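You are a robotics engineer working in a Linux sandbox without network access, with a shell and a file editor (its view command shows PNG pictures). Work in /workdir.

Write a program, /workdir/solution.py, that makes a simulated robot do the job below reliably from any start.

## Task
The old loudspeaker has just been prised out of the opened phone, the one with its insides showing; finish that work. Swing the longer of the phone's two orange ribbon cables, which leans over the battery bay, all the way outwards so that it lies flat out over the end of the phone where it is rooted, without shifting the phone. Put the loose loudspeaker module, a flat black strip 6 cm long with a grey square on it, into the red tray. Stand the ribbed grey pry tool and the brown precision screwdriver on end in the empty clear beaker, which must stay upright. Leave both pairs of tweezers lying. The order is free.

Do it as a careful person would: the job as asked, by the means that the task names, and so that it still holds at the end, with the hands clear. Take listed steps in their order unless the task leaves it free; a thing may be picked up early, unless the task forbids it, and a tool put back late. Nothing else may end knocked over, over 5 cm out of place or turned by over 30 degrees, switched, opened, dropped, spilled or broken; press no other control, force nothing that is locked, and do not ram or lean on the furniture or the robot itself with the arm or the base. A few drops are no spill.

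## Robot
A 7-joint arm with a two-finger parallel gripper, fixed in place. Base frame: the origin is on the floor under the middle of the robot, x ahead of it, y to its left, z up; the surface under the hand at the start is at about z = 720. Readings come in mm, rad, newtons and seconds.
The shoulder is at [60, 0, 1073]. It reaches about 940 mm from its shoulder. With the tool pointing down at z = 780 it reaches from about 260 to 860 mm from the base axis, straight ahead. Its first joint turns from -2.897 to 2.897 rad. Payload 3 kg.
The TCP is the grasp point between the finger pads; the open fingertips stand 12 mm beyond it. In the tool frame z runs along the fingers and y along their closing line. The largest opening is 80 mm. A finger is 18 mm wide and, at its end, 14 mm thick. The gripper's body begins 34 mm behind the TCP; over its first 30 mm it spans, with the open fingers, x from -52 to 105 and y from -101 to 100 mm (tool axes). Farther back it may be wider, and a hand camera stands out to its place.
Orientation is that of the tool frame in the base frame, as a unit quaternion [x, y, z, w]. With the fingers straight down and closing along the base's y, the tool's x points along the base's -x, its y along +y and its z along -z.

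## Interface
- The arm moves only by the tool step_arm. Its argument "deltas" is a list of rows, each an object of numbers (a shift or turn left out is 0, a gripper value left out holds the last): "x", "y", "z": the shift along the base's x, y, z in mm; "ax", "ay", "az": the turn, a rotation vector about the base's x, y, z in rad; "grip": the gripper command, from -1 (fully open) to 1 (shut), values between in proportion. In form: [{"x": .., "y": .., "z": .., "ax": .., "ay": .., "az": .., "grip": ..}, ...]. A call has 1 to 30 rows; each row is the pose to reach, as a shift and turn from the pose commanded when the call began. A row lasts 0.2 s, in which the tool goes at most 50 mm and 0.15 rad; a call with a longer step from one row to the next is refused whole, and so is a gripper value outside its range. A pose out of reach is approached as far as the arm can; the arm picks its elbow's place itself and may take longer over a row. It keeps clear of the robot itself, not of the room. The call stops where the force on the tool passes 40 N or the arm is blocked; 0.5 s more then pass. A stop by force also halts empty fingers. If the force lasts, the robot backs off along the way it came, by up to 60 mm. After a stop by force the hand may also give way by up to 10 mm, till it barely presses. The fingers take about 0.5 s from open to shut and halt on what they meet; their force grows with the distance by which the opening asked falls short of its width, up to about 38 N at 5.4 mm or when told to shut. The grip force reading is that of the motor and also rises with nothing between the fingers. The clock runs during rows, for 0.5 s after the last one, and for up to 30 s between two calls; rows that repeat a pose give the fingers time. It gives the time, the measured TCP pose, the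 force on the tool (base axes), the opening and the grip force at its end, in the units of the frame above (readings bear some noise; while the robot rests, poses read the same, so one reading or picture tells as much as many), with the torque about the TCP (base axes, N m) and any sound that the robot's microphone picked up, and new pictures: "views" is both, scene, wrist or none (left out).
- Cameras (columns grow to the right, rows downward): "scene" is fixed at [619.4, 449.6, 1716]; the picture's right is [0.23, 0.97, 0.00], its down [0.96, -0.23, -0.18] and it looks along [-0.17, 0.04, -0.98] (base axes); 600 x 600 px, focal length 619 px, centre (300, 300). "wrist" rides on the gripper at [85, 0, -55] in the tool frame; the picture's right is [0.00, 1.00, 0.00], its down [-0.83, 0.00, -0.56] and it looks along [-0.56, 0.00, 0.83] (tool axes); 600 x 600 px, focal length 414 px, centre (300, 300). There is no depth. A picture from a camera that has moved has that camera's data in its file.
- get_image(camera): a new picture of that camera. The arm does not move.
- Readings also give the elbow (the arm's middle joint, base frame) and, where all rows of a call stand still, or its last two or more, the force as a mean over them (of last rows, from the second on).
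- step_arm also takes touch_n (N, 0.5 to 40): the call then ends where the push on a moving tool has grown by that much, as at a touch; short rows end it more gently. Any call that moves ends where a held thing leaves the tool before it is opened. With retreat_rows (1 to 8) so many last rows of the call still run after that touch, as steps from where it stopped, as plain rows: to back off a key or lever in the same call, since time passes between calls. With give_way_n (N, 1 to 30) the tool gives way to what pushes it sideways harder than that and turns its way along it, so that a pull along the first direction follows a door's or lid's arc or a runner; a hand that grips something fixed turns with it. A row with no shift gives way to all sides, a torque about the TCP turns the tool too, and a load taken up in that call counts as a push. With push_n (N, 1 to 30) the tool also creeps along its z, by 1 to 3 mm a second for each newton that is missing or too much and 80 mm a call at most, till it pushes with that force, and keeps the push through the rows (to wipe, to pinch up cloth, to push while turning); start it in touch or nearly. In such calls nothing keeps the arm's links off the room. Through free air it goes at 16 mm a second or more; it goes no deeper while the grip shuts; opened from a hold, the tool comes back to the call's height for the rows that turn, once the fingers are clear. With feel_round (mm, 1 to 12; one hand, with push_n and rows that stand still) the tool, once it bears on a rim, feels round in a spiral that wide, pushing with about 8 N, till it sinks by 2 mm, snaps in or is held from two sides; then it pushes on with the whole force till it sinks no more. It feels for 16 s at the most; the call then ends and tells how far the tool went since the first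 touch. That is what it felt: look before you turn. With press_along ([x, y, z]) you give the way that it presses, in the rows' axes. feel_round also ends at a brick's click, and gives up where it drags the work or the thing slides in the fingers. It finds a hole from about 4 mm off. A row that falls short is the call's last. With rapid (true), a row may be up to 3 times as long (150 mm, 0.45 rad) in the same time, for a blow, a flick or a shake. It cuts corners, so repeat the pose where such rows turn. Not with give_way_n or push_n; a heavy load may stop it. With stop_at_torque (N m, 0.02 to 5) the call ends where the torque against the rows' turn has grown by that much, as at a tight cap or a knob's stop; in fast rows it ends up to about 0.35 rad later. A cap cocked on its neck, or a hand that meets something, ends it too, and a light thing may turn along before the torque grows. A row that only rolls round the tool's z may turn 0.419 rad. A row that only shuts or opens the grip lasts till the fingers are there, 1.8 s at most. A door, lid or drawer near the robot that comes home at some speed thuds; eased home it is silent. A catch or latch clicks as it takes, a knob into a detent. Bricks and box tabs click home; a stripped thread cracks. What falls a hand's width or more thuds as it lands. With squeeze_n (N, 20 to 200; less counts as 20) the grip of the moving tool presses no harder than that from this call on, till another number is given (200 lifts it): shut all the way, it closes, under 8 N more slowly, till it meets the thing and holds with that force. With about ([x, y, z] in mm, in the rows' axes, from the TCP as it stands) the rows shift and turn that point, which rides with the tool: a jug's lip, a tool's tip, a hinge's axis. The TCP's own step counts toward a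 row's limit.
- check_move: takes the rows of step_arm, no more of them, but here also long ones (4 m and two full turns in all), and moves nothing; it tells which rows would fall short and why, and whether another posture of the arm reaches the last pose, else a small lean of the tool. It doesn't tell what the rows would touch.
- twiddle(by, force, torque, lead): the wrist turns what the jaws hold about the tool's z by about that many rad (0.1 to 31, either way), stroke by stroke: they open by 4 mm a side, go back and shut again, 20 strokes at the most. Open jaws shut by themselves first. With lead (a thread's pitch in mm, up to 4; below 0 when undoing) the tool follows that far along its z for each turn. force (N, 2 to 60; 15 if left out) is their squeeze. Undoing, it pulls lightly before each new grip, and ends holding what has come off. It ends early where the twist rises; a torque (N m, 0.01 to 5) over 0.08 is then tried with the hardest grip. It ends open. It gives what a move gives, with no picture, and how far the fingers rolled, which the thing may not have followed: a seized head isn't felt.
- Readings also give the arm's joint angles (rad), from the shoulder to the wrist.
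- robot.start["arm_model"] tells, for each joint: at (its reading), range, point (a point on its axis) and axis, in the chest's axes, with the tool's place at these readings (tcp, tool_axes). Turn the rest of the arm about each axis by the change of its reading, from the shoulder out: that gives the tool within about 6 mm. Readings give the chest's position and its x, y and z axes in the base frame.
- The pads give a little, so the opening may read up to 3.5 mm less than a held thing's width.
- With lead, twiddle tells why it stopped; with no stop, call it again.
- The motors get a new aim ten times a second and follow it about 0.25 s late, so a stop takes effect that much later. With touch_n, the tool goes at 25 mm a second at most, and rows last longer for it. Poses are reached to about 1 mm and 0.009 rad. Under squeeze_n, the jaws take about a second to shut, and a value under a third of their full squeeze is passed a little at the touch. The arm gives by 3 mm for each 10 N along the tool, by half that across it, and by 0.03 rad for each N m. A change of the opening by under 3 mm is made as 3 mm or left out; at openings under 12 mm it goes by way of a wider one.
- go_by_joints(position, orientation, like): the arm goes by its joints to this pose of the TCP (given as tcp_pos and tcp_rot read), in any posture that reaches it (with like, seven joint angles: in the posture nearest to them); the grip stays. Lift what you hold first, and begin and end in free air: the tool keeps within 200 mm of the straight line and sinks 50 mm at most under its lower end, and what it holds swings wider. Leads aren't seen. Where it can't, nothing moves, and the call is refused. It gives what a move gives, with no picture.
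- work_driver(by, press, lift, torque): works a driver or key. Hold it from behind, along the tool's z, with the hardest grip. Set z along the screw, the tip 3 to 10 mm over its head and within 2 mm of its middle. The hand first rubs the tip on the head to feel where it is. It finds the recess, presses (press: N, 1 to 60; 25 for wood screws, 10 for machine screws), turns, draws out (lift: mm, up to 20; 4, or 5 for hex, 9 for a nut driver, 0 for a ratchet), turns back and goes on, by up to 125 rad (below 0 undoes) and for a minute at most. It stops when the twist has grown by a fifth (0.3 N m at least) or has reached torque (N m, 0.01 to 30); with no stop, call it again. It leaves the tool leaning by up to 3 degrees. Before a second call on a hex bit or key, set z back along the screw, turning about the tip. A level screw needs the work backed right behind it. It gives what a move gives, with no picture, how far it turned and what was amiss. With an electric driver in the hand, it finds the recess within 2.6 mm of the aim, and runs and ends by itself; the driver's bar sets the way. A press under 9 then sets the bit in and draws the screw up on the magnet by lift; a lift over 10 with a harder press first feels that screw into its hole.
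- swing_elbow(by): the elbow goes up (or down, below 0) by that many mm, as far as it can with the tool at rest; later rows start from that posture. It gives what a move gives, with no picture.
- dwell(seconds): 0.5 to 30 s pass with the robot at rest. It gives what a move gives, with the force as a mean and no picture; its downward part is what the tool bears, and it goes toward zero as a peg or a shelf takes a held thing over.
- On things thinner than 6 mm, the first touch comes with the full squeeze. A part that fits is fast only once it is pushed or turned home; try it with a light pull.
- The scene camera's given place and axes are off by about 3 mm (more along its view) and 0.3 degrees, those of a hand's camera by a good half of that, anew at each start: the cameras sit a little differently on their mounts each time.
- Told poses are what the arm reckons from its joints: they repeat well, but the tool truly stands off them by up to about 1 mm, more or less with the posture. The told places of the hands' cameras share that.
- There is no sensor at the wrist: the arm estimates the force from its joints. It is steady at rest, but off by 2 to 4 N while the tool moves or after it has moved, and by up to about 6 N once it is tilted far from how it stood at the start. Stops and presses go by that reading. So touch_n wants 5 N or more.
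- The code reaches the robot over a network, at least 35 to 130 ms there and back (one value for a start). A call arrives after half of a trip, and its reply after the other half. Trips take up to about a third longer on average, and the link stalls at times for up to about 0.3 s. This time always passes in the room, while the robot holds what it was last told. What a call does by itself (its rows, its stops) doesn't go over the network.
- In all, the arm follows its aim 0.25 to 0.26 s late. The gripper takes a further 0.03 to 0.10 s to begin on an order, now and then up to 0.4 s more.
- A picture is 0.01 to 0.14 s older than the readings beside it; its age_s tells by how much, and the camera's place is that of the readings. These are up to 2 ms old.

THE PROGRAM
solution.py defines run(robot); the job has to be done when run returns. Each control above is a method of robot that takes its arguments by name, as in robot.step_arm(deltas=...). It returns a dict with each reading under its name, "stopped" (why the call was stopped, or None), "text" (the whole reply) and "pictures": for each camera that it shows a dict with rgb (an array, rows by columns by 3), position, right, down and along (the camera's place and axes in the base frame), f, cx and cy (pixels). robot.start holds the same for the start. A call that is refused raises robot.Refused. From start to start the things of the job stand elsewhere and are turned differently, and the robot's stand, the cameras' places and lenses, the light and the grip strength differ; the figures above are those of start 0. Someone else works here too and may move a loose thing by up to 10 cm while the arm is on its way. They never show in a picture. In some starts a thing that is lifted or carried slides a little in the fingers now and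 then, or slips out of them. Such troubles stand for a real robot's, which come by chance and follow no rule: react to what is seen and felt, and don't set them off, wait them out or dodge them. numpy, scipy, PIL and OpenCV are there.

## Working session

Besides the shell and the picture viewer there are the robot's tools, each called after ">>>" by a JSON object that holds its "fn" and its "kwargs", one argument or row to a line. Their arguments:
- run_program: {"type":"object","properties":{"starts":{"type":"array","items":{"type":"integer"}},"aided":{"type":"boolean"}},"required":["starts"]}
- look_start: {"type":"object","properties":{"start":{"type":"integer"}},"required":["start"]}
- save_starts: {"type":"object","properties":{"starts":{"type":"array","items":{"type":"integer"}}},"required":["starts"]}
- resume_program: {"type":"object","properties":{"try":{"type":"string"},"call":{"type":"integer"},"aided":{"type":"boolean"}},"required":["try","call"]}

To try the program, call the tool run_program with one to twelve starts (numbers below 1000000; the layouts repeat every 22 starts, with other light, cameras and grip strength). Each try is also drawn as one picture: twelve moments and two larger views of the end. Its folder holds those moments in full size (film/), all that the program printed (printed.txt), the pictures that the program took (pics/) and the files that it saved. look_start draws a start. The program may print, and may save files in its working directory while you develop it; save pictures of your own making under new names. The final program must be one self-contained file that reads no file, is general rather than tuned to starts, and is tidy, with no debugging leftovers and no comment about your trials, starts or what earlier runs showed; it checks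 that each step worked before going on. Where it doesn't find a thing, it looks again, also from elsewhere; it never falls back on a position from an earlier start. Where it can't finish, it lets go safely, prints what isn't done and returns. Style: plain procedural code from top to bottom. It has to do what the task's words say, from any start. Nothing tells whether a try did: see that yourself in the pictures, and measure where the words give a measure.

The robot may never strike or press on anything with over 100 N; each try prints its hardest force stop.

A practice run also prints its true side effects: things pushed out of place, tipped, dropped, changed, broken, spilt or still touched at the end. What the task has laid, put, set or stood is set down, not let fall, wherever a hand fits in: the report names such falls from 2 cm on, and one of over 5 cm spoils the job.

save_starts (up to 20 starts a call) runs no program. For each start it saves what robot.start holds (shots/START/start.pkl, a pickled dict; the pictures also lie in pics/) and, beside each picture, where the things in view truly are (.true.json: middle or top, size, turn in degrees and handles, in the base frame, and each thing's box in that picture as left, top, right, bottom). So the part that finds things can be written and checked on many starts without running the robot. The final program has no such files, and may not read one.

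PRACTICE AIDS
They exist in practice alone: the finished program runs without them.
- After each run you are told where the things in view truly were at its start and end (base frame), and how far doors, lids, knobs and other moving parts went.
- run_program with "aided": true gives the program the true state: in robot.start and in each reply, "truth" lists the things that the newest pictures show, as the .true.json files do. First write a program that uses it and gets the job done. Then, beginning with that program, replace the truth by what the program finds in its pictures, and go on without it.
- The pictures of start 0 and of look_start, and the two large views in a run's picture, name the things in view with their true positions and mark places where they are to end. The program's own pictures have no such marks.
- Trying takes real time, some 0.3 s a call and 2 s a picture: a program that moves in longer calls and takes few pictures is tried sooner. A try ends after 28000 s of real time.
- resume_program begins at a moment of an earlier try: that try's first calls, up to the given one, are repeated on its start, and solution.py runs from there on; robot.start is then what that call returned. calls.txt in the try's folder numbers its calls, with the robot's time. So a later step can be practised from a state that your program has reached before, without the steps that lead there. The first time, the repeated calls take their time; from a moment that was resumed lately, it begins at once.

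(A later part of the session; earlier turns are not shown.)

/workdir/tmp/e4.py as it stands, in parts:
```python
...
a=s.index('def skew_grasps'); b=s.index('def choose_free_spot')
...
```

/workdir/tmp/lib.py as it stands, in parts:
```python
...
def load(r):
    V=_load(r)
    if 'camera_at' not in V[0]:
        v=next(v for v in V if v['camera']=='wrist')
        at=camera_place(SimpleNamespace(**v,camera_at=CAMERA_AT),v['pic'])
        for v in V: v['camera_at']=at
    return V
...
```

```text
truly, at the end (base frame, mm): wide orange flat cable middle [524.0, -7.0, 727.0], turned to -0.0 degrees (shut 0.0, open 180.0); old loudspeaker module middle [573.0, -203.0, 726.0], turned 117.0 degrees; red job tray middle [590.0, -219.0, 745.0], turned -47.0 degrees; ribbed pry tool middle [771.0, -11.0, 794.0], turned 134.0 degrees; clear water beaker middle [762.0, -10.0, 778.0], turned -85.0 degrees; precision screwdriver middle [767.0, -19.0, 776.0], turned -60.0 degrees; swivel cap middle [777.0, -35.0, 831.0], turned to 0.6 degrees (shut 0.0, open 360.0); white pry card middle [730.0, 66.0, 720.0], turned -135.0 degrees; blue flux box middle [817.0, 94.0, 750.0], turned -91.0 degrees; small steel bracket middle [645.0, 20.0, 720.0], turned -135.0 degrees; solder paste box middle [807.0, 131.0, 738.0], turned -160.0 degrees; sim eject pin middle [723.0, 134.0, 720.0], turned -135.0 degrees; front camera module middle [591.0, -17.0, 722.0], turned -102.0 degrees; wipes box middle [889.0, 108.0, 761.0], turned -92.0 degrees; navy tin lid middle [800.0, 166.0, 736.0], turned -135.0 degrees; clear parts tub middle [855.0, 133.0, 750.0], turned -91.0 degrees
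truly, parts that move: wide orange flat cable turns from 0 (shut) to 180 (open) degrees: 158 at the start, -0 to 158 on the way, -0 at the end; wide cable plug turns from -25 (shut) to 1 (open) degrees: -11 at the start, -25 to -5.6 on the way, -5.6 at the end; ports drawer slides from 0 (shut) to 105 (open) mm: 0 at the start, 0 to 0 on the way, 0 at the end; cameras drawer slides from 0 (shut) to 105 (open) mm: 0 at the start, 0 to 0 on the way, 0 at the end; brackets drawer slides from 0 (shut) to 105 (open) mm: 0 at the start, 0 to 0 on the way, 0 at the end; trays drawer slides from 0 (shut) to 105 (open) mm: 0 at the start, 0 to 0 on the way, 0 at the end; scrap drawer slides from 0 (shut) to 105 (open) mm: 0 at the start, 0 to 0 on the way, 0 at the end; screws drawer slides from 0 (shut) to 105 (open) mm: 0 at the start, 0 to 0 on the way, 0 at the end
stow_speaker: it slipped out of the fingers
check_speaker: the loudspeaker has not been set down
stow_speaker: the loudspeaker does not show where it was
check_speaker: the loudspeaker has not been set down
All done.

start 134: the program ran to its end; ended at 486 s after 175 calls; force stops 1, the hardest at 40 N; side effects: none; picture: runs/045_start134/film.png
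truly, at the start (base frame, mm): wide orange flat cable middle [421.0, 350.0, 734.0], turned to 158.0 degrees (shut 0.0, open 180.0); old loudspeaker module middle [537.0, 400.0, 722.0], turned -90.0 degrees; red job tray middle [818.0, 195.0, 745.0], turned 175.0 degrees; ribbed pry tool middle [401.0, 585.0, 724.0], turned 171.0 degrees; clear water beaker middle [643.0, 481.0, 778.0], turned -167.0 degrees; precision screwdriver middle [439.0, 544.0, 726.0], turned -37.0 degrees; wide cable plug middle [424.0, 403.0, 764.0], turned to -11.0 degrees (shut -25.0, open 1.0); fine tweezer leaf middle [385.0, 518.0, 724.0], turned to 8.2 degrees (shut 0.0, open 8.0); wide cable middle middle [423.0, 378.0, 747.0], turned to -7.1 degrees (shut -25.0, open 1.0); fine tweezers middle [393.0, 525.0, 724.0], turned 1.0 degrees; perforated tweezer leaf middle [391.0, 557.0, 726.0], turned to 1.7 degrees (shut 0.0, open 2.0); perforated tweezers middle [383.0, 562.0, 723.0], turned 147.0 degrees; opened phone middle [396.0, 383.0, 724.0], turned -92.0 degrees; short brown flat cable middle [371.0, 356.0, 723.0], turned to -0.0 degrees (shut 0.0, open 100.0); swivel cap middle [485.0, 508.0, 728.0], turned to 0.0 degrees (shut 0.0, open 360.0); old blue toothbrush middle [397.0, 654.0, 727.0], turned -90.0 degrees
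truly, at the end (base frame, mm): wide orange flat cable middle [426.0, 316.0, 727.0], turned to 0.3 degrees (shut 0.0, open 180.0); old loudspeaker module middle [793.0, 199.0, 726.0], turned -96.0 degrees; red job tray middle [818.0, 195.0, 745.0], turned 175.0 degrees; ribbed pry tool middle [623.0, 435.0, 794.0], turned -100.0 degrees; clear water beaker middle [622.0, 428.0, 778.0], turned -167.0 degrees; precision screwdriver middle [632.0, 428.0, 776.0], turned 3.0 degrees; swivel cap middle [650.0, 430.0, 832.0], turned to 1.2 degrees (shut 0.0, open 360.0); white pry card middle [519.0, 513.0, 720.0], turned -90.0 degrees; blue flux box middle [561.0, 594.0, 750.0], turned -46.0 degrees; teal phone middle [785.0, 390.0, 724.0], turned -94.0 degrees; red phone middle [785.0, 500.0, 724.0], turned -82.0 degrees; front camera module middle [480.0, 356.0, 722.0], turned -57.0 degrees; wipes box middle [602.0, 655.0, 761.0], turned -47.0 degrees; solder paste box middle [529.0, 613.0, 738.0], turned -115.0 degrees; sim eject pin middle [467.0, 556.0, 720.0], turned -90.0 degrees; clear parts tub middle [560.0, 648.0, 750.0], turned -46.0 degrees
truly, parts that move: wide orange flat cable turns from 0 (shut) to 180 (open) degrees: 158 at the start, 0.3 to 158 on the way, 0.3 at the end; wide cable plug turns from -25 (shut) to 1 (open) degrees: -11 at the start, -25 to 1 on the way, 1 at the end; fine tweezer leaf turns from 0 (shut) to 8 (open) degrees: 8.2 at the start, 8.2 to 8.2 on the way, 8.2 at the end; wide cable middle turns from -25 (shut) to 1 (open) degrees: -7.1 at the start, -25 to -4.2 on the way, -4.2 at the end; perforated tweezer leaf turns from 0 (shut) to 2 (open) degrees: 1.7 at the start, 1.7 to 1.7 on the way, 1.7 at the end; short brown flat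 cable turns from 0 (shut) to 100 (open) degrees: -0 at the start, -0 to -0 on the way, -0 at the end; swivel cap turns from 0 (shut) to 360 (open) degrees: 0 at the start, -0.5 to 1.2 on the way, 1.2 at the end; old phone battery pull tab turns from -9 (shut) to 180 (open) degrees: -9 at the start, -9 to -9 on the way, -9 at the end
stand_tool: the pry tool has shifted
check_tool: the pry tool does not stand in the beaker
All done.

start 135: the program ran to its end; ended at 552 s after 201 calls; force stops 0; side effects: speaker was dropped, not set down; old loudspeaker module was let fall 5 cm into its place; picture: runs/045_start135/film.png
truly, at the start (base frame, mm): wide orange flat cable middle [421.0, 500.0, 734.0], turned to 158.0 degrees (shut 0.0, open 180.0); old loudspeaker module middle [537.0, 550.0, 722.0], turned -90.0 degrees; red job tray middle [657.0, 339.0, 745.0], turned -94.0 degrees; ribbed pry tool middle [401.0, 735.0, 724.0], turned 171.0 degrees; clear water beaker middle [624.0, 589.0, 778.0], turned 18.0 degrees; precision screwdriver middle [438.0, 694.0, 726.0], turned -37.0 degrees; ports drawer middle [599.0, 167.0, 839.0], slid to 0.0 (shut 0.0, open 105.0); old phone battery middle [458.0, 384.0, 722.0], turned -136.0 degrees; old phone battery pull tab middle [486.0, 356.0, 722.0], turned to -9.0 degrees (shut -9.0, open 180.0); wide cable plug middle [424.0, 554.0, 764.0], turned to -11.0 degrees (shut -25.0, open 1.0); old phone battery lead middle [480.0, 435.0, 723.0], turned to -0.1 degrees (shut -10.0, open 170.0); wide cable middle middle [423.0, 528.0, 747.0], turned to -7.1 degrees (shut -25.0, open 1.0); brackets drawer middle [599.0, 167.0, 788.0], slid to 0.0 (shut 0.0, open 105.0); short brown flat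 cable middle [371.0, 506.0, 723.0], turned to -0.0 degrees (shut 0.0, open 100.0); cameras drawer middle [599.0, 80.0, 839.0], slid to 0.0 (shut 0.0, open 105.0); front camera module middle [480.0, 506.0, 722.0], turned -57.0 degrees
truly, at the end (base frame, mm): wide orange flat cable middle [426.0, 466.0, 727.0], turned to -0.0 degrees (shut 0.0, open 180.0); old loudspeaker module middle [658.0, 340.0, 726.0], turned -177.0 degrees; red job tray middle [657.0, 307.0, 745.0], turned -93.0 degrees; ribbed pry tool middle [643.0, 525.0, 793.0], turned -161.0 degrees; clear water beaker middle [636.0, 523.0, 778.0], turned 17.0 degrees; precision screwdriver middle [649.0, 521.0, 777.0], turned -7.0 degrees; swivel cap middle [664.0, 519.0, 833.0], turned to -1.8 degrees (shut 0.0, open 360.0); front camera module middle [480.0, 506.0, 722.0], turned -57.0 degrees; small steel bracket middle [492.0, 570.0, 720.0], turned -90.0 degrees; old phone battery lead middle [480.0, 435.0, 723.0], turned to -0.1 degrees (shut -10.0, open 170.0); wide cable middle middle [434.0, 436.0, 726.0], turned to -3.7 degrees (shut -25.0, open 1.0); wide cable plug middle [443.0, 406.0, 725.0], turned to 1.0 degrees (shut -25.0, open 1.0); white pry card middle [519.0, 663.0, 720.0], turned -90.0 degrees; teal phone middle [785.0, 540.0, 724.0], turned -94.0 degrees; old phone battery middle [458.0, 384.0, 722.0], turned -136.0 degrees; opened phone middle [396.0, 533.0, 724.0], turned -92.0 degrees
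truly, parts that move: wide orange flat cable turns from 0 (shut) to 180 (open) degrees: 158 at the start, -0 to 158 on the way, -0 at the end; ports drawer slides from 0 (shut) to 105 (open) mm: 0 at the start, 0 to 0 on the way, 0 at the end; old phone battery pull tab turns from -9 (shut) to 180 (open) degrees: -9 at the start, -9 to -9 on the way, -9 at the end; wide cable plug turns from -25 (shut) to 1 (open) degrees: -11 at the start, -25 to 1 on the way, 1 at the end; old phone battery lead turns from -10 (shut) to 170 (open) degrees: -0.1 at the start, -0.1 to -0.1 on the way, -0.1 at the end; wide cable middle turns from -25 (shut) to 1 (open) degrees: -7.1 at the start, -25 to -3.7 on the way, -3.7 at the end; brackets drawer slides from 0 (shut) to 105 (open) mm: 0 at the start, 0 to 0 on the way, 0 at the end; short brown flat cable turns from 0 (shut) to 100 (open) degrees: -0 at the start, -0 to -0 on the way, -0 at the end
stow_speaker: the hand did not get to its place
check_speaker: the loudspeaker has not been set down
stow_speaker: it slipped out of the fingers
check_speaker: the loudspeaker has not been set down
All done.
```

View /workdir/runs/045_start127/film.png

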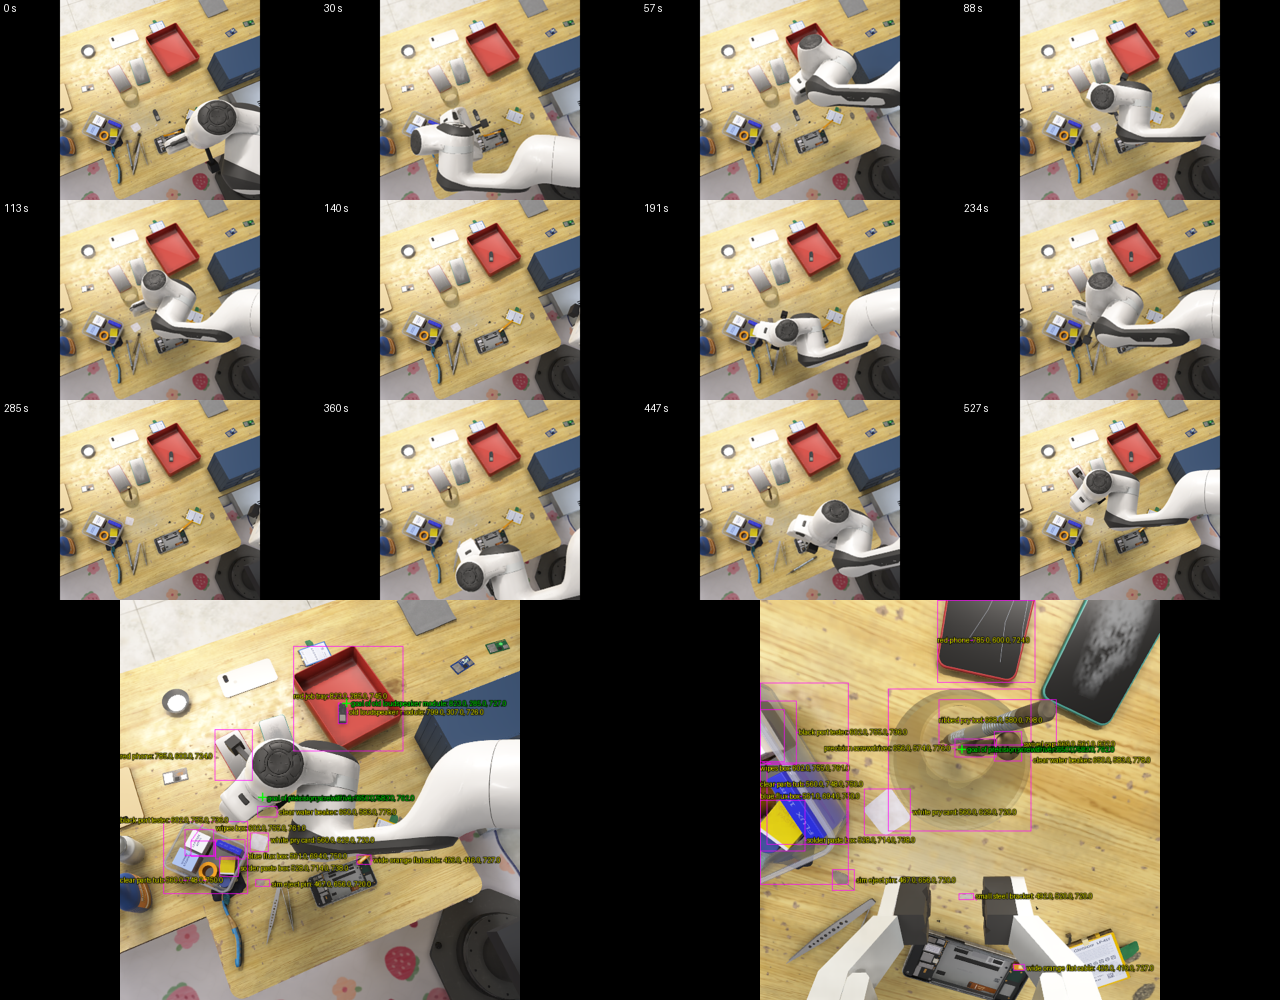

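```bash
cd /workdir && ls runs/045_start127/pics | grep png | tr '\n' ' '; ls runs/045_start127; head -5 runs/045_start127/calls.txt; cat runs/045_start127/printed.txt
```

```text
000_scene.png 000_wrist.png 002_scene.png 005_wrist.png 008_wrist.png 012_wrist.png 024_wrist.png 027_scene.png 030_wrist.png 033_wrist.png 038_wrist.png 058_wrist.png 061_scene.png 064_wrist.png 069_wrist.png 075_wrist.png 083_wrist.png 085_wrist.png 088_wrist.png 090_wrist.png 093_scene.png 096_wrist.png 099_wrist.png 105_wrist.png 111_wrist.png 119_wrist.png 121_scene.png 124_wrist.png 129_wrist.png 134_wrist.png 149_wrist.png 155_wrist.png 161_wrist.png 166_wrist.png 168_wrist.png 171_wrist.png 176_wrist.png 178_scene.png 180_wrist.png 186_wrist.png 191_wrist.png 198_wrist.png 206_wrist.png 209_wrist.png 211_wrist.png 213_wrist.png 216_wrist.png calls.txt
film
film.png
pics
printed.txt
solution.py
1 3.4 s step_arm
2 3.5 s get_image
3 15.4 s step_arm
4 15.5 s get_image
5 23.2 s step_arm
stand_tool: it slipped out of the fingers
check_tool: the screwdriver does not stand in the beaker
stand_tool: the pry tool has shifted
check_tool: the pry tool does not stand in the beaker
All done.
```

```bash
cd /workdir && cat > tmp/pics.py <<'EOF'
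import sys,cv2,glob,numpy as np
run=sys.argv[1]; size=int(sys.argv[3]) if len(sys.argv)>3 else 450; ims=[]
for i in sys.argv[2].split(','):
    f=sorted(glob.glob(f'runs/{run}/pics/{int(i):03d}_*.png'))[-1]; im=cv2.resize(cv2.imread(f),(size,size),interpolation=cv2.INTER_AREA); cv2.putText(im,i,(5,18),0,0.6,(255,0,255),2); ims.append(im)
n=min(1800//size,len(ims))
while len(ims)%n: ims.append(ims[0]*0)
cv2.imwrite('tmp/a.png',np.vstack([np.hstack(ims[i:i+n]) for i in range(0,len(ims),n)]))
EOF
python3 tmp/pics.py 045_start127 64,69,75,85,93,96,99,105 ; sed -n 58,100p runs/045_start127/calls.txt | awk '{printf "%s:%s%s ", $1,$2,($4=="get_image"?"*":"")}'
```

```text
58:192.5 59:194.1 60:195.6 61:197.8 62:197.9* 63:200.9 64:201.0* 65:206.0 66:206.1* 67:212.2 68:212.3* 69:217.2 70:217.3* 71:234.0 72:234.1* 73:239.4 74:244.7 75:244.8* 76:246.1 77:248.9 78:251.8 79:253.0 80:253.1* 81:255.1 82:258.9 83:262.9 84:267.5 85:267.6* 86:269.9 87:272.1 88:273.1 89:274.7 90:276.0 91:279.0 92:279.1* 93:285.2 94:285.3* 95:306.7 96:306.8* 97:319.3 98:323.1 99:328.3 100:328.4* 
```

View /workdir/tmp/a.png

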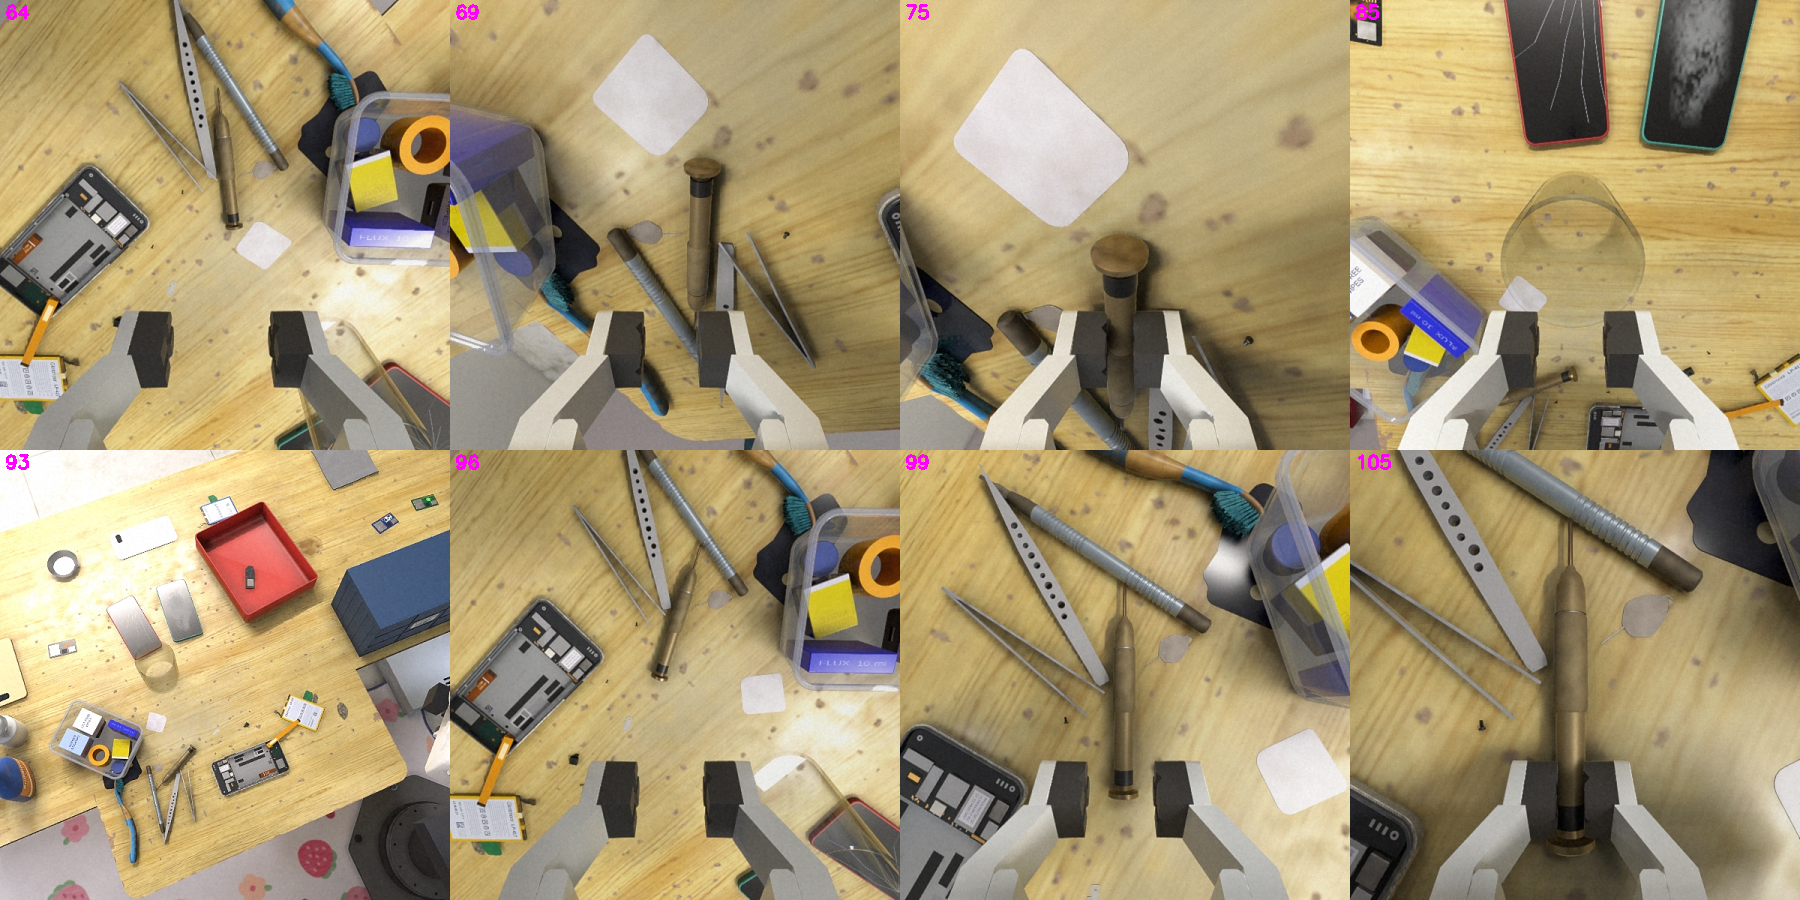

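```bash
cd /workdir && ls runs/045_start135/pics | grep png | tr '\n' ' ' | cut -c1-500; echo; sed -n 18,100p runs/045_start135/calls.txt | awk '{printf "%s:%s%s ", $1,$2,($4=="get_image"?"*":"")}'
```

```text
000_scene.png 000_wrist.png 002_scene.png 005_wrist.png 008_wrist.png 012_wrist.png 024_wrist.png 027_scene.png 030_wrist.png 033_wrist.png 039_wrist.png 063_scene.png 066_wrist.png 068_wrist.png 072_wrist.png 086_scene.png 088_wrist.png 091_wrist.png 093_wrist.png 097_wrist.png 105_wrist.png 110_wrist.png 128_wrist.png 130_scene.png 133_wrist.png 136_wrist.png 142_wrist.png 155_wrist.png 160_wrist.png 165_wrist.png 171_wrist.png 178_wrist.png 180_scene.png 182_wrist.png 186_wrist.png 191_wrist.

18:59.7 19:59.8* 20:71.9 21:72.0* 22:78.5 23:78.6* 24:86.9 25:88.6 26:93.8 27:93.8* 28:94.7 29:97.4 30:100.2 31:101.3 32:102.9 33:105.9 34:111.0 35:113.0 36:113.8 37:118.6 38:123.5 39:125.0 40:127.6 41:128.3 42:129.4 43:131.0 44:132.6 45:135.9 46:136.0* 47:148.4 48:148.4* 49:155.1 50:155.1* 51:162.2 52:167.5 53:167.5* 54:168.4 55:171.2 56:173.7 57:174.9 58:176.4 59:179.2 60:184.6 61:185.7 62:187.3 63:188.6 64:192.0 65:192.0* 66:201.0 67:201.1* 68:208.4 69:208.5* 70:214.0 71:214.1* 72:227.7 73:232.8 74:232.8* 75:235.6 76:238.2 77:242.5 78:244.1 79:245.8 80:247.4 81:247.4* 82:256.2 83:259.2 84:264.3 85:264.4* 86:265.3 87:268.0 88:270.4 89:271.5 90:273.1 91:275.2 92:281.8 93:282.9 94:284.6 95:287.2 96:287.9 97:288.9 98:290.4 99:292.2 100:293.9 
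```

View /workdir/runs/045_start135/film.png

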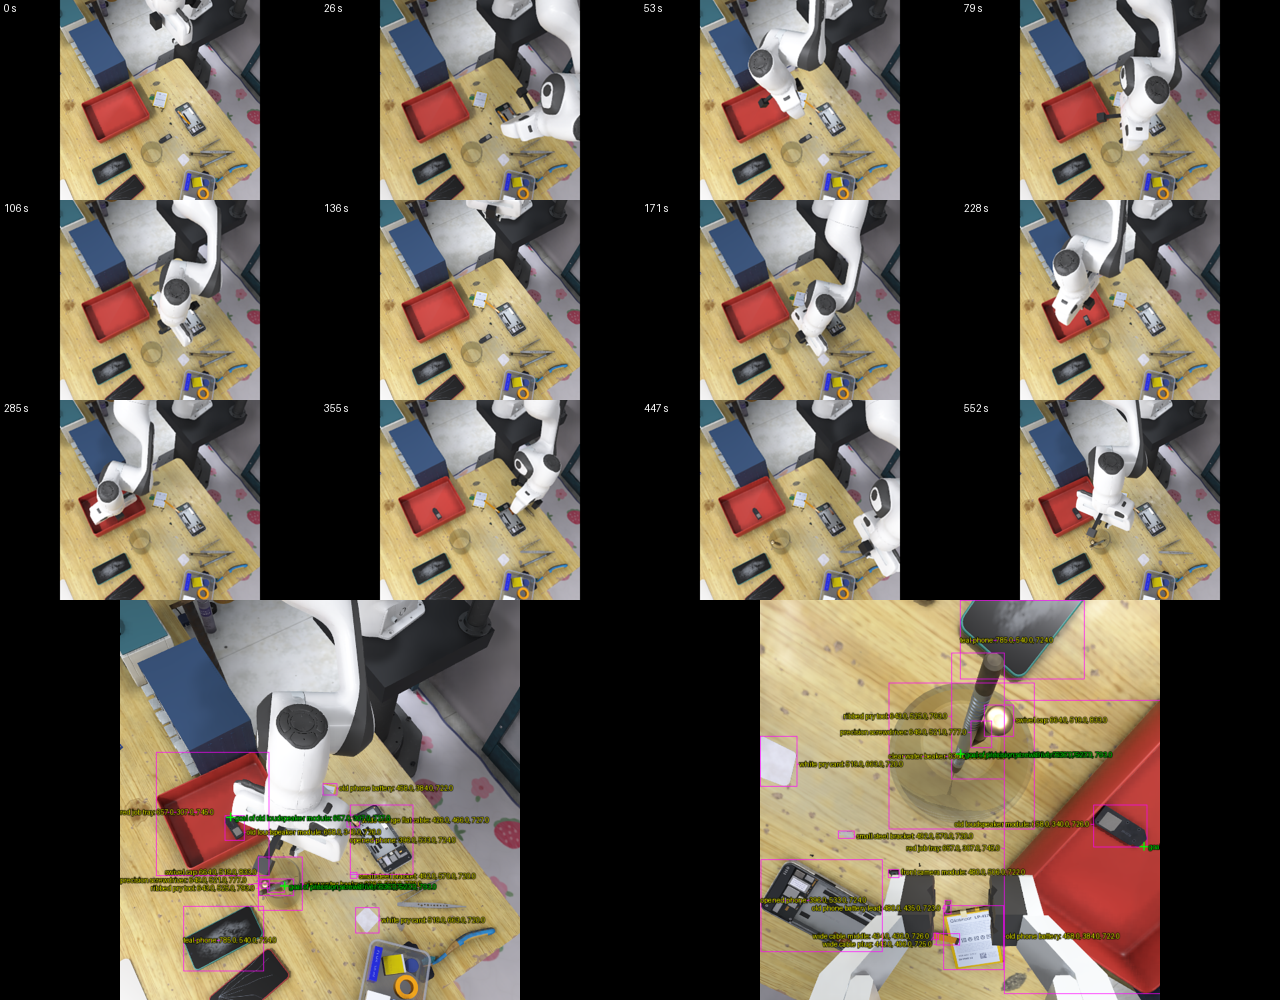

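```bash
cd /workdir && python3 tmp/pics.py 045_start135 27,63,72,86,93,97,105,110,128,130 360; python3 - <<'EOF'
import json
for n in ('072','093','097','105','110','128'):
    p=json.load(open(f'/workdir/runs/045_start135/pics/{n}_wrist.png'.replace('.png','.json'))); print(n,{k:v for k,v in p.items() if k in('position','along','right')})
EOF
```

```text
072 {'position': [442.5, 550.8, 825.4], 'right': [-0.0101, 1.0, -0.0007], 'along': [0.7577, 0.0072, -0.6526]}
093 {'position': [650.9, 373.0, 987.5], 'right': [-0.8644, -0.5027, 0.0066], 'along': [-0.1513, 0.2477, -0.957]}
097 {'position': [672.4, 323.5, 848.0], 'right': [-0.8928, -0.4506, -0.0013], 'along': [-0.2516, 0.5009, -0.8282]}
105 {'position': [687.4, 300.6, 987.7], 'right': [-0.7053, -0.7089, 0.0025], 'along': [-0.2089, 0.2044, -0.9563]}
110 {'position': [593.4, 405.5, 866.3], 'right': [0.8324, 0.5542, -0.007], 'along': [0.2203, -0.3427, -0.9133]}
128 {'position': [673.2, 305.9, 1080.1], 'right': [-0.9032, -0.4293, 0.0008], 'along': [-0.1261, 0.2636, -0.9564]}
```

View /workdir/tmp/a.png

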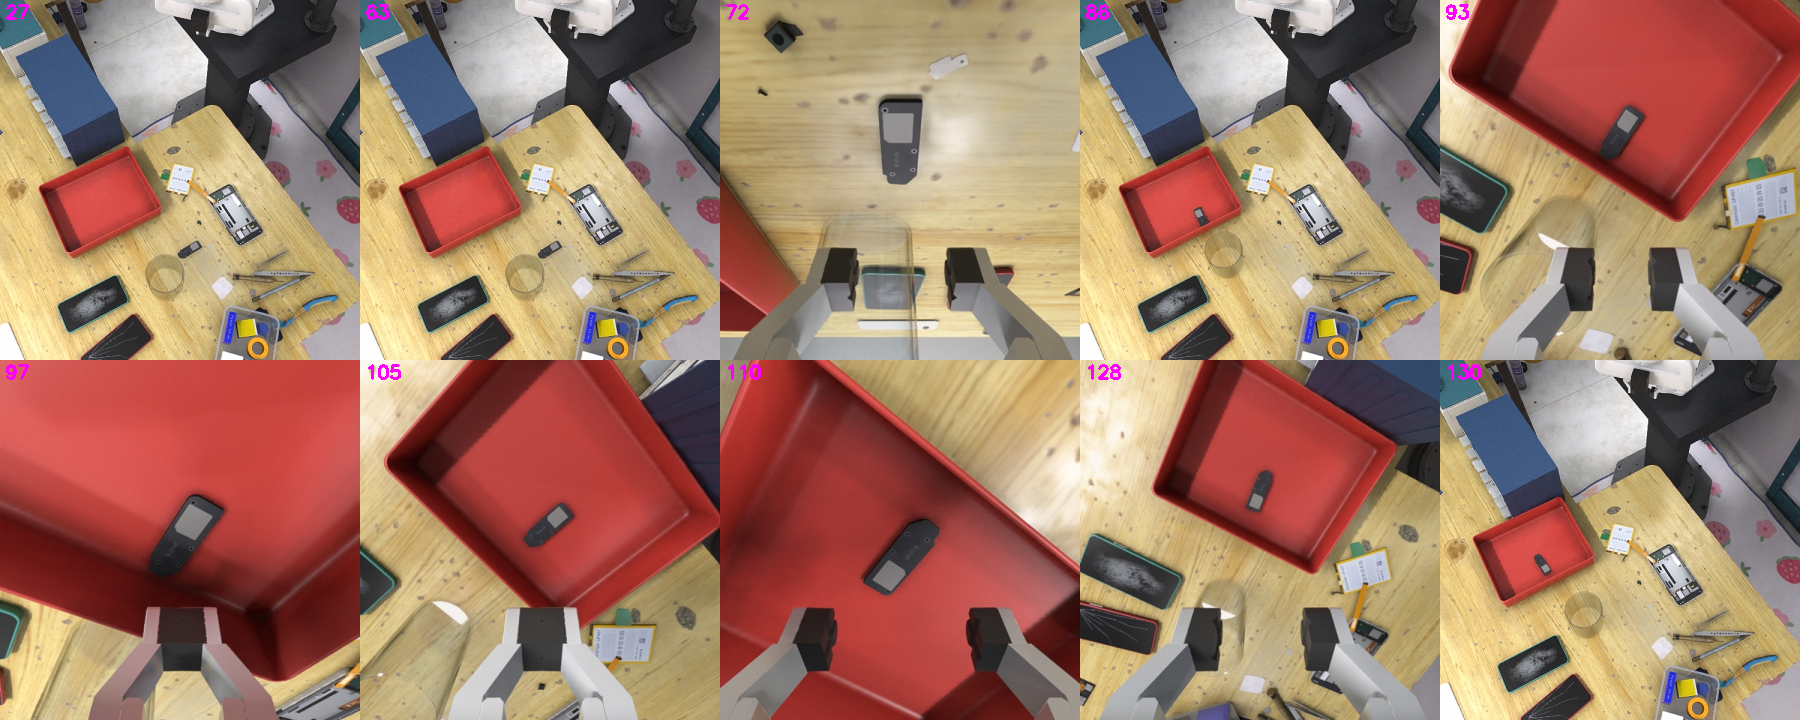

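```bash
cd /workdir && ls runs/045_start131/pics | grep png | tr '\n' ' ' | sed 's/_wrist.png//g; s/_scene.png/s/g' | cut -c1-900; echo; sed -n 40,130p runs/045_start131/calls.txt | awk '{printf "%s:%s%s ", $1,$2,($4=="get_image"?"*":"")}'; echo;  ls runs/045_start134/pics | grep png | tr '\n' ' ' | sed 's/_wrist.png//g; s/_scene.png/s/g'; echo; cat runs/045_start134/calls.txt | awk '{printf "%s:%s%s%s ", $1,$2,($4=="get_image"?"*":""),$5}'
```

```text
000s 000 002s 005 008 012 024 027s 030 033 037 059 061s 064 068 077 082 088 096 100 102 104 107s 111 115 124 127 129 131 133s 136 141 143 145 147 150s 152 157 159 161 167 169s 172 177 179 181 183 185s 188 193 195 197 199 201s 203 207 214 218 225 229 238 240 242 244 247s 249 252 260 263 270 274 283 285 287 289 292s 294 297 305 307 309 311 313 316 318 320 322 324 326 328 332 335 337 339 341s 343 345 347 349 351 353 356 358 360 364 366 368 370 372s 374 376 378 380 382 384 386 389 391 395 397 399 401 403s 405 407 409 411 413 415 417 420 422 424 428 430 432 434 437 439 441 443 445 448 450s 452 456 458 460 462 464s 467 471 473 475 477 479s 481 485 487 489 494 496s 499 503 505 507 509 511s 514 518 520 522 524 526s 528 532 534 536 541 543 546 548 550 553s 555 557 560 562 564 566 568 570 572 576 578 580 582 585s 587 589 591 593 595 597 599 601 603 608 610 612 614 617s 619 621 624 629 642 646 651 

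40:124.8 41:126.7 42:129.3 43:129.4* 44:135.2 45:135.3* 46:154.9 47:155.0* 48:173.8 49:178.8 50:178.9* 51:182.2 52:185.0 53:189.4 54:191.0 55:193.0 56:195.4 57:195.5* 58:208.0 59:212.2 60:217.4 61:217.5* 62:218.7 63:221.5 64:224.0 65:225.2 66:225.3* 67:227.1 68:229.2 69:230.5 70:232.1 71:233.5 72:236.1 73:236.2* 74:244.5 75:250.5 76:250.6* 77:255.9 78:256.0* 79:261.8 80:261.9* 81:266.6 82:266.7* 83:287.5 84:289.3 85:289.4* 86:298.3 87:303.7 88:303.8* 89:305.1 90:307.9 91:309.6 92:311.2 93:312.4 94:314.1 95:316.0 96:318.8 97:318.9* 98:322.1 99:322.2* 100:327.5 101:327.6* 102:333.1 103:333.2* 104:337.8 105:337.9* 106:352.1 107:353.6 108:353.7* 109:365.8 110:367.4 111:370.0 112:370.1* 113:372.7 114:372.8* 115:378.1 116:378.2* 117:384.1 118:384.2* 119:388.7 120:388.8* 121:405.8 122:405.9* 123:423.3 124:424.9 125:427.6 126:427.6* 127:430.6 128:430.7* 129:435.7 130:435.8* 
000s 000 002s 005 008 012 024 027s 030 033 036 041 059 062s 065 069 074 088 093 099 106 114 116s 119 124 129 144 147 153 158 160 162 168 170s 172 176 181 188 195 198 200 202 204 206 208 
1:3.5 2:3.6* 3:14.3 4:14.4* 5:22.8 6:22.9* 7:31.0 8:35.2 9:35.3* 10:37.7 11:44.3 12:46.9 13:50.3 14:51.7 15:53.6 16:58.2 17:58.3* 18:65.8 19:65.9* 20:77.0 21:77.1* 22:84.6 23:84.7* 24:91.3 25:91.4* 26:98.4 27:103.8 28:103.9* 29:104.9 30:107.7 31:110.3 32:111.6 33:113.2 34:115.8 35:119.8 36:121.6 37:124.3 38:125.1 39:126.1 40:127.7 41:129.5 42:133.5 43:133.6* 44:141.2 45:141.3* 46:162.1 47:162.2* 48:169.5 49:174.9 50:175.0* 51:176.2 52:179.0 53:181.8 54:182.9 55:183.1* 56:185.0 57:186.8 58:189.8 59:190.9 60:192.5 61:194.8 62:195.6 63:196.8 64:198.4 65:200.3 66:202.7 67:202.8* 68:212.8 69:214.6 70:220.0 71:220.2* 72:221.5 73:224.3 74:226.8 75:228.1 76:228.2* 77:230.1 78:233.6 79:240.3 80:241.5 81:245.5 82:245.6* 83:247.9 84:249.9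 85:251.2 86:252.8 87:254.0 88:257.6 89:257.7* 90:264.2 91:264.3* 92:285.1 93:285.2* 94:299.4 95:300.8 96:306.2 97:306.3* 98:307.7 99:310.5 100:312.6 101:313.9 102:314.0* 103:316.4 104:318.0 105:320.1 106:324.1 107:325.1 108:326.7 109:329.2 110:330.0 111:331.2 112:332.8 113:334.5 114:336.7 115:336.8* 116:342.6 117:347.8 118:348.0* 119:349.0 120:351.8 121:354.2 122:355.4 123:355.5* 124:356.9 125:358.5 126:360.3 127:364.9 128:365.0* 129:369.3 130:369.4* 131:373.9 132:374.0* 133:380.6 134:381.6 135:383.6 136:384.6 137:384.7* 138:388.3 139:388.4* 140:405.2 141:405.3* 142:412.3 143:417.5 144:417.6* 145:418.8 146:421.6 147:424.2 148:425.6 149:425.6* 150:427.6 151:429.2 152:435.8 153:439.0 154:444.9 155:445.0* 156:447.3 157:450.0 158:451.2 159:452.8 160:453.9 161:457.5 162:457.6* 163:463.8 164:463.9* 165:467.8 166:467.9* 167:471.6 168:471.7* 169:475.7 170:475.8* 171:481.2 172:481.4* 173:483.6 174:483.7* 175:485.7 
```

```bash
cd /workdir && python3 tmp/pics.py 045_start131 64,82,88,96,107,111,115,133,136,203,247,297,305,307,309 360
```

```text
(no output)
```

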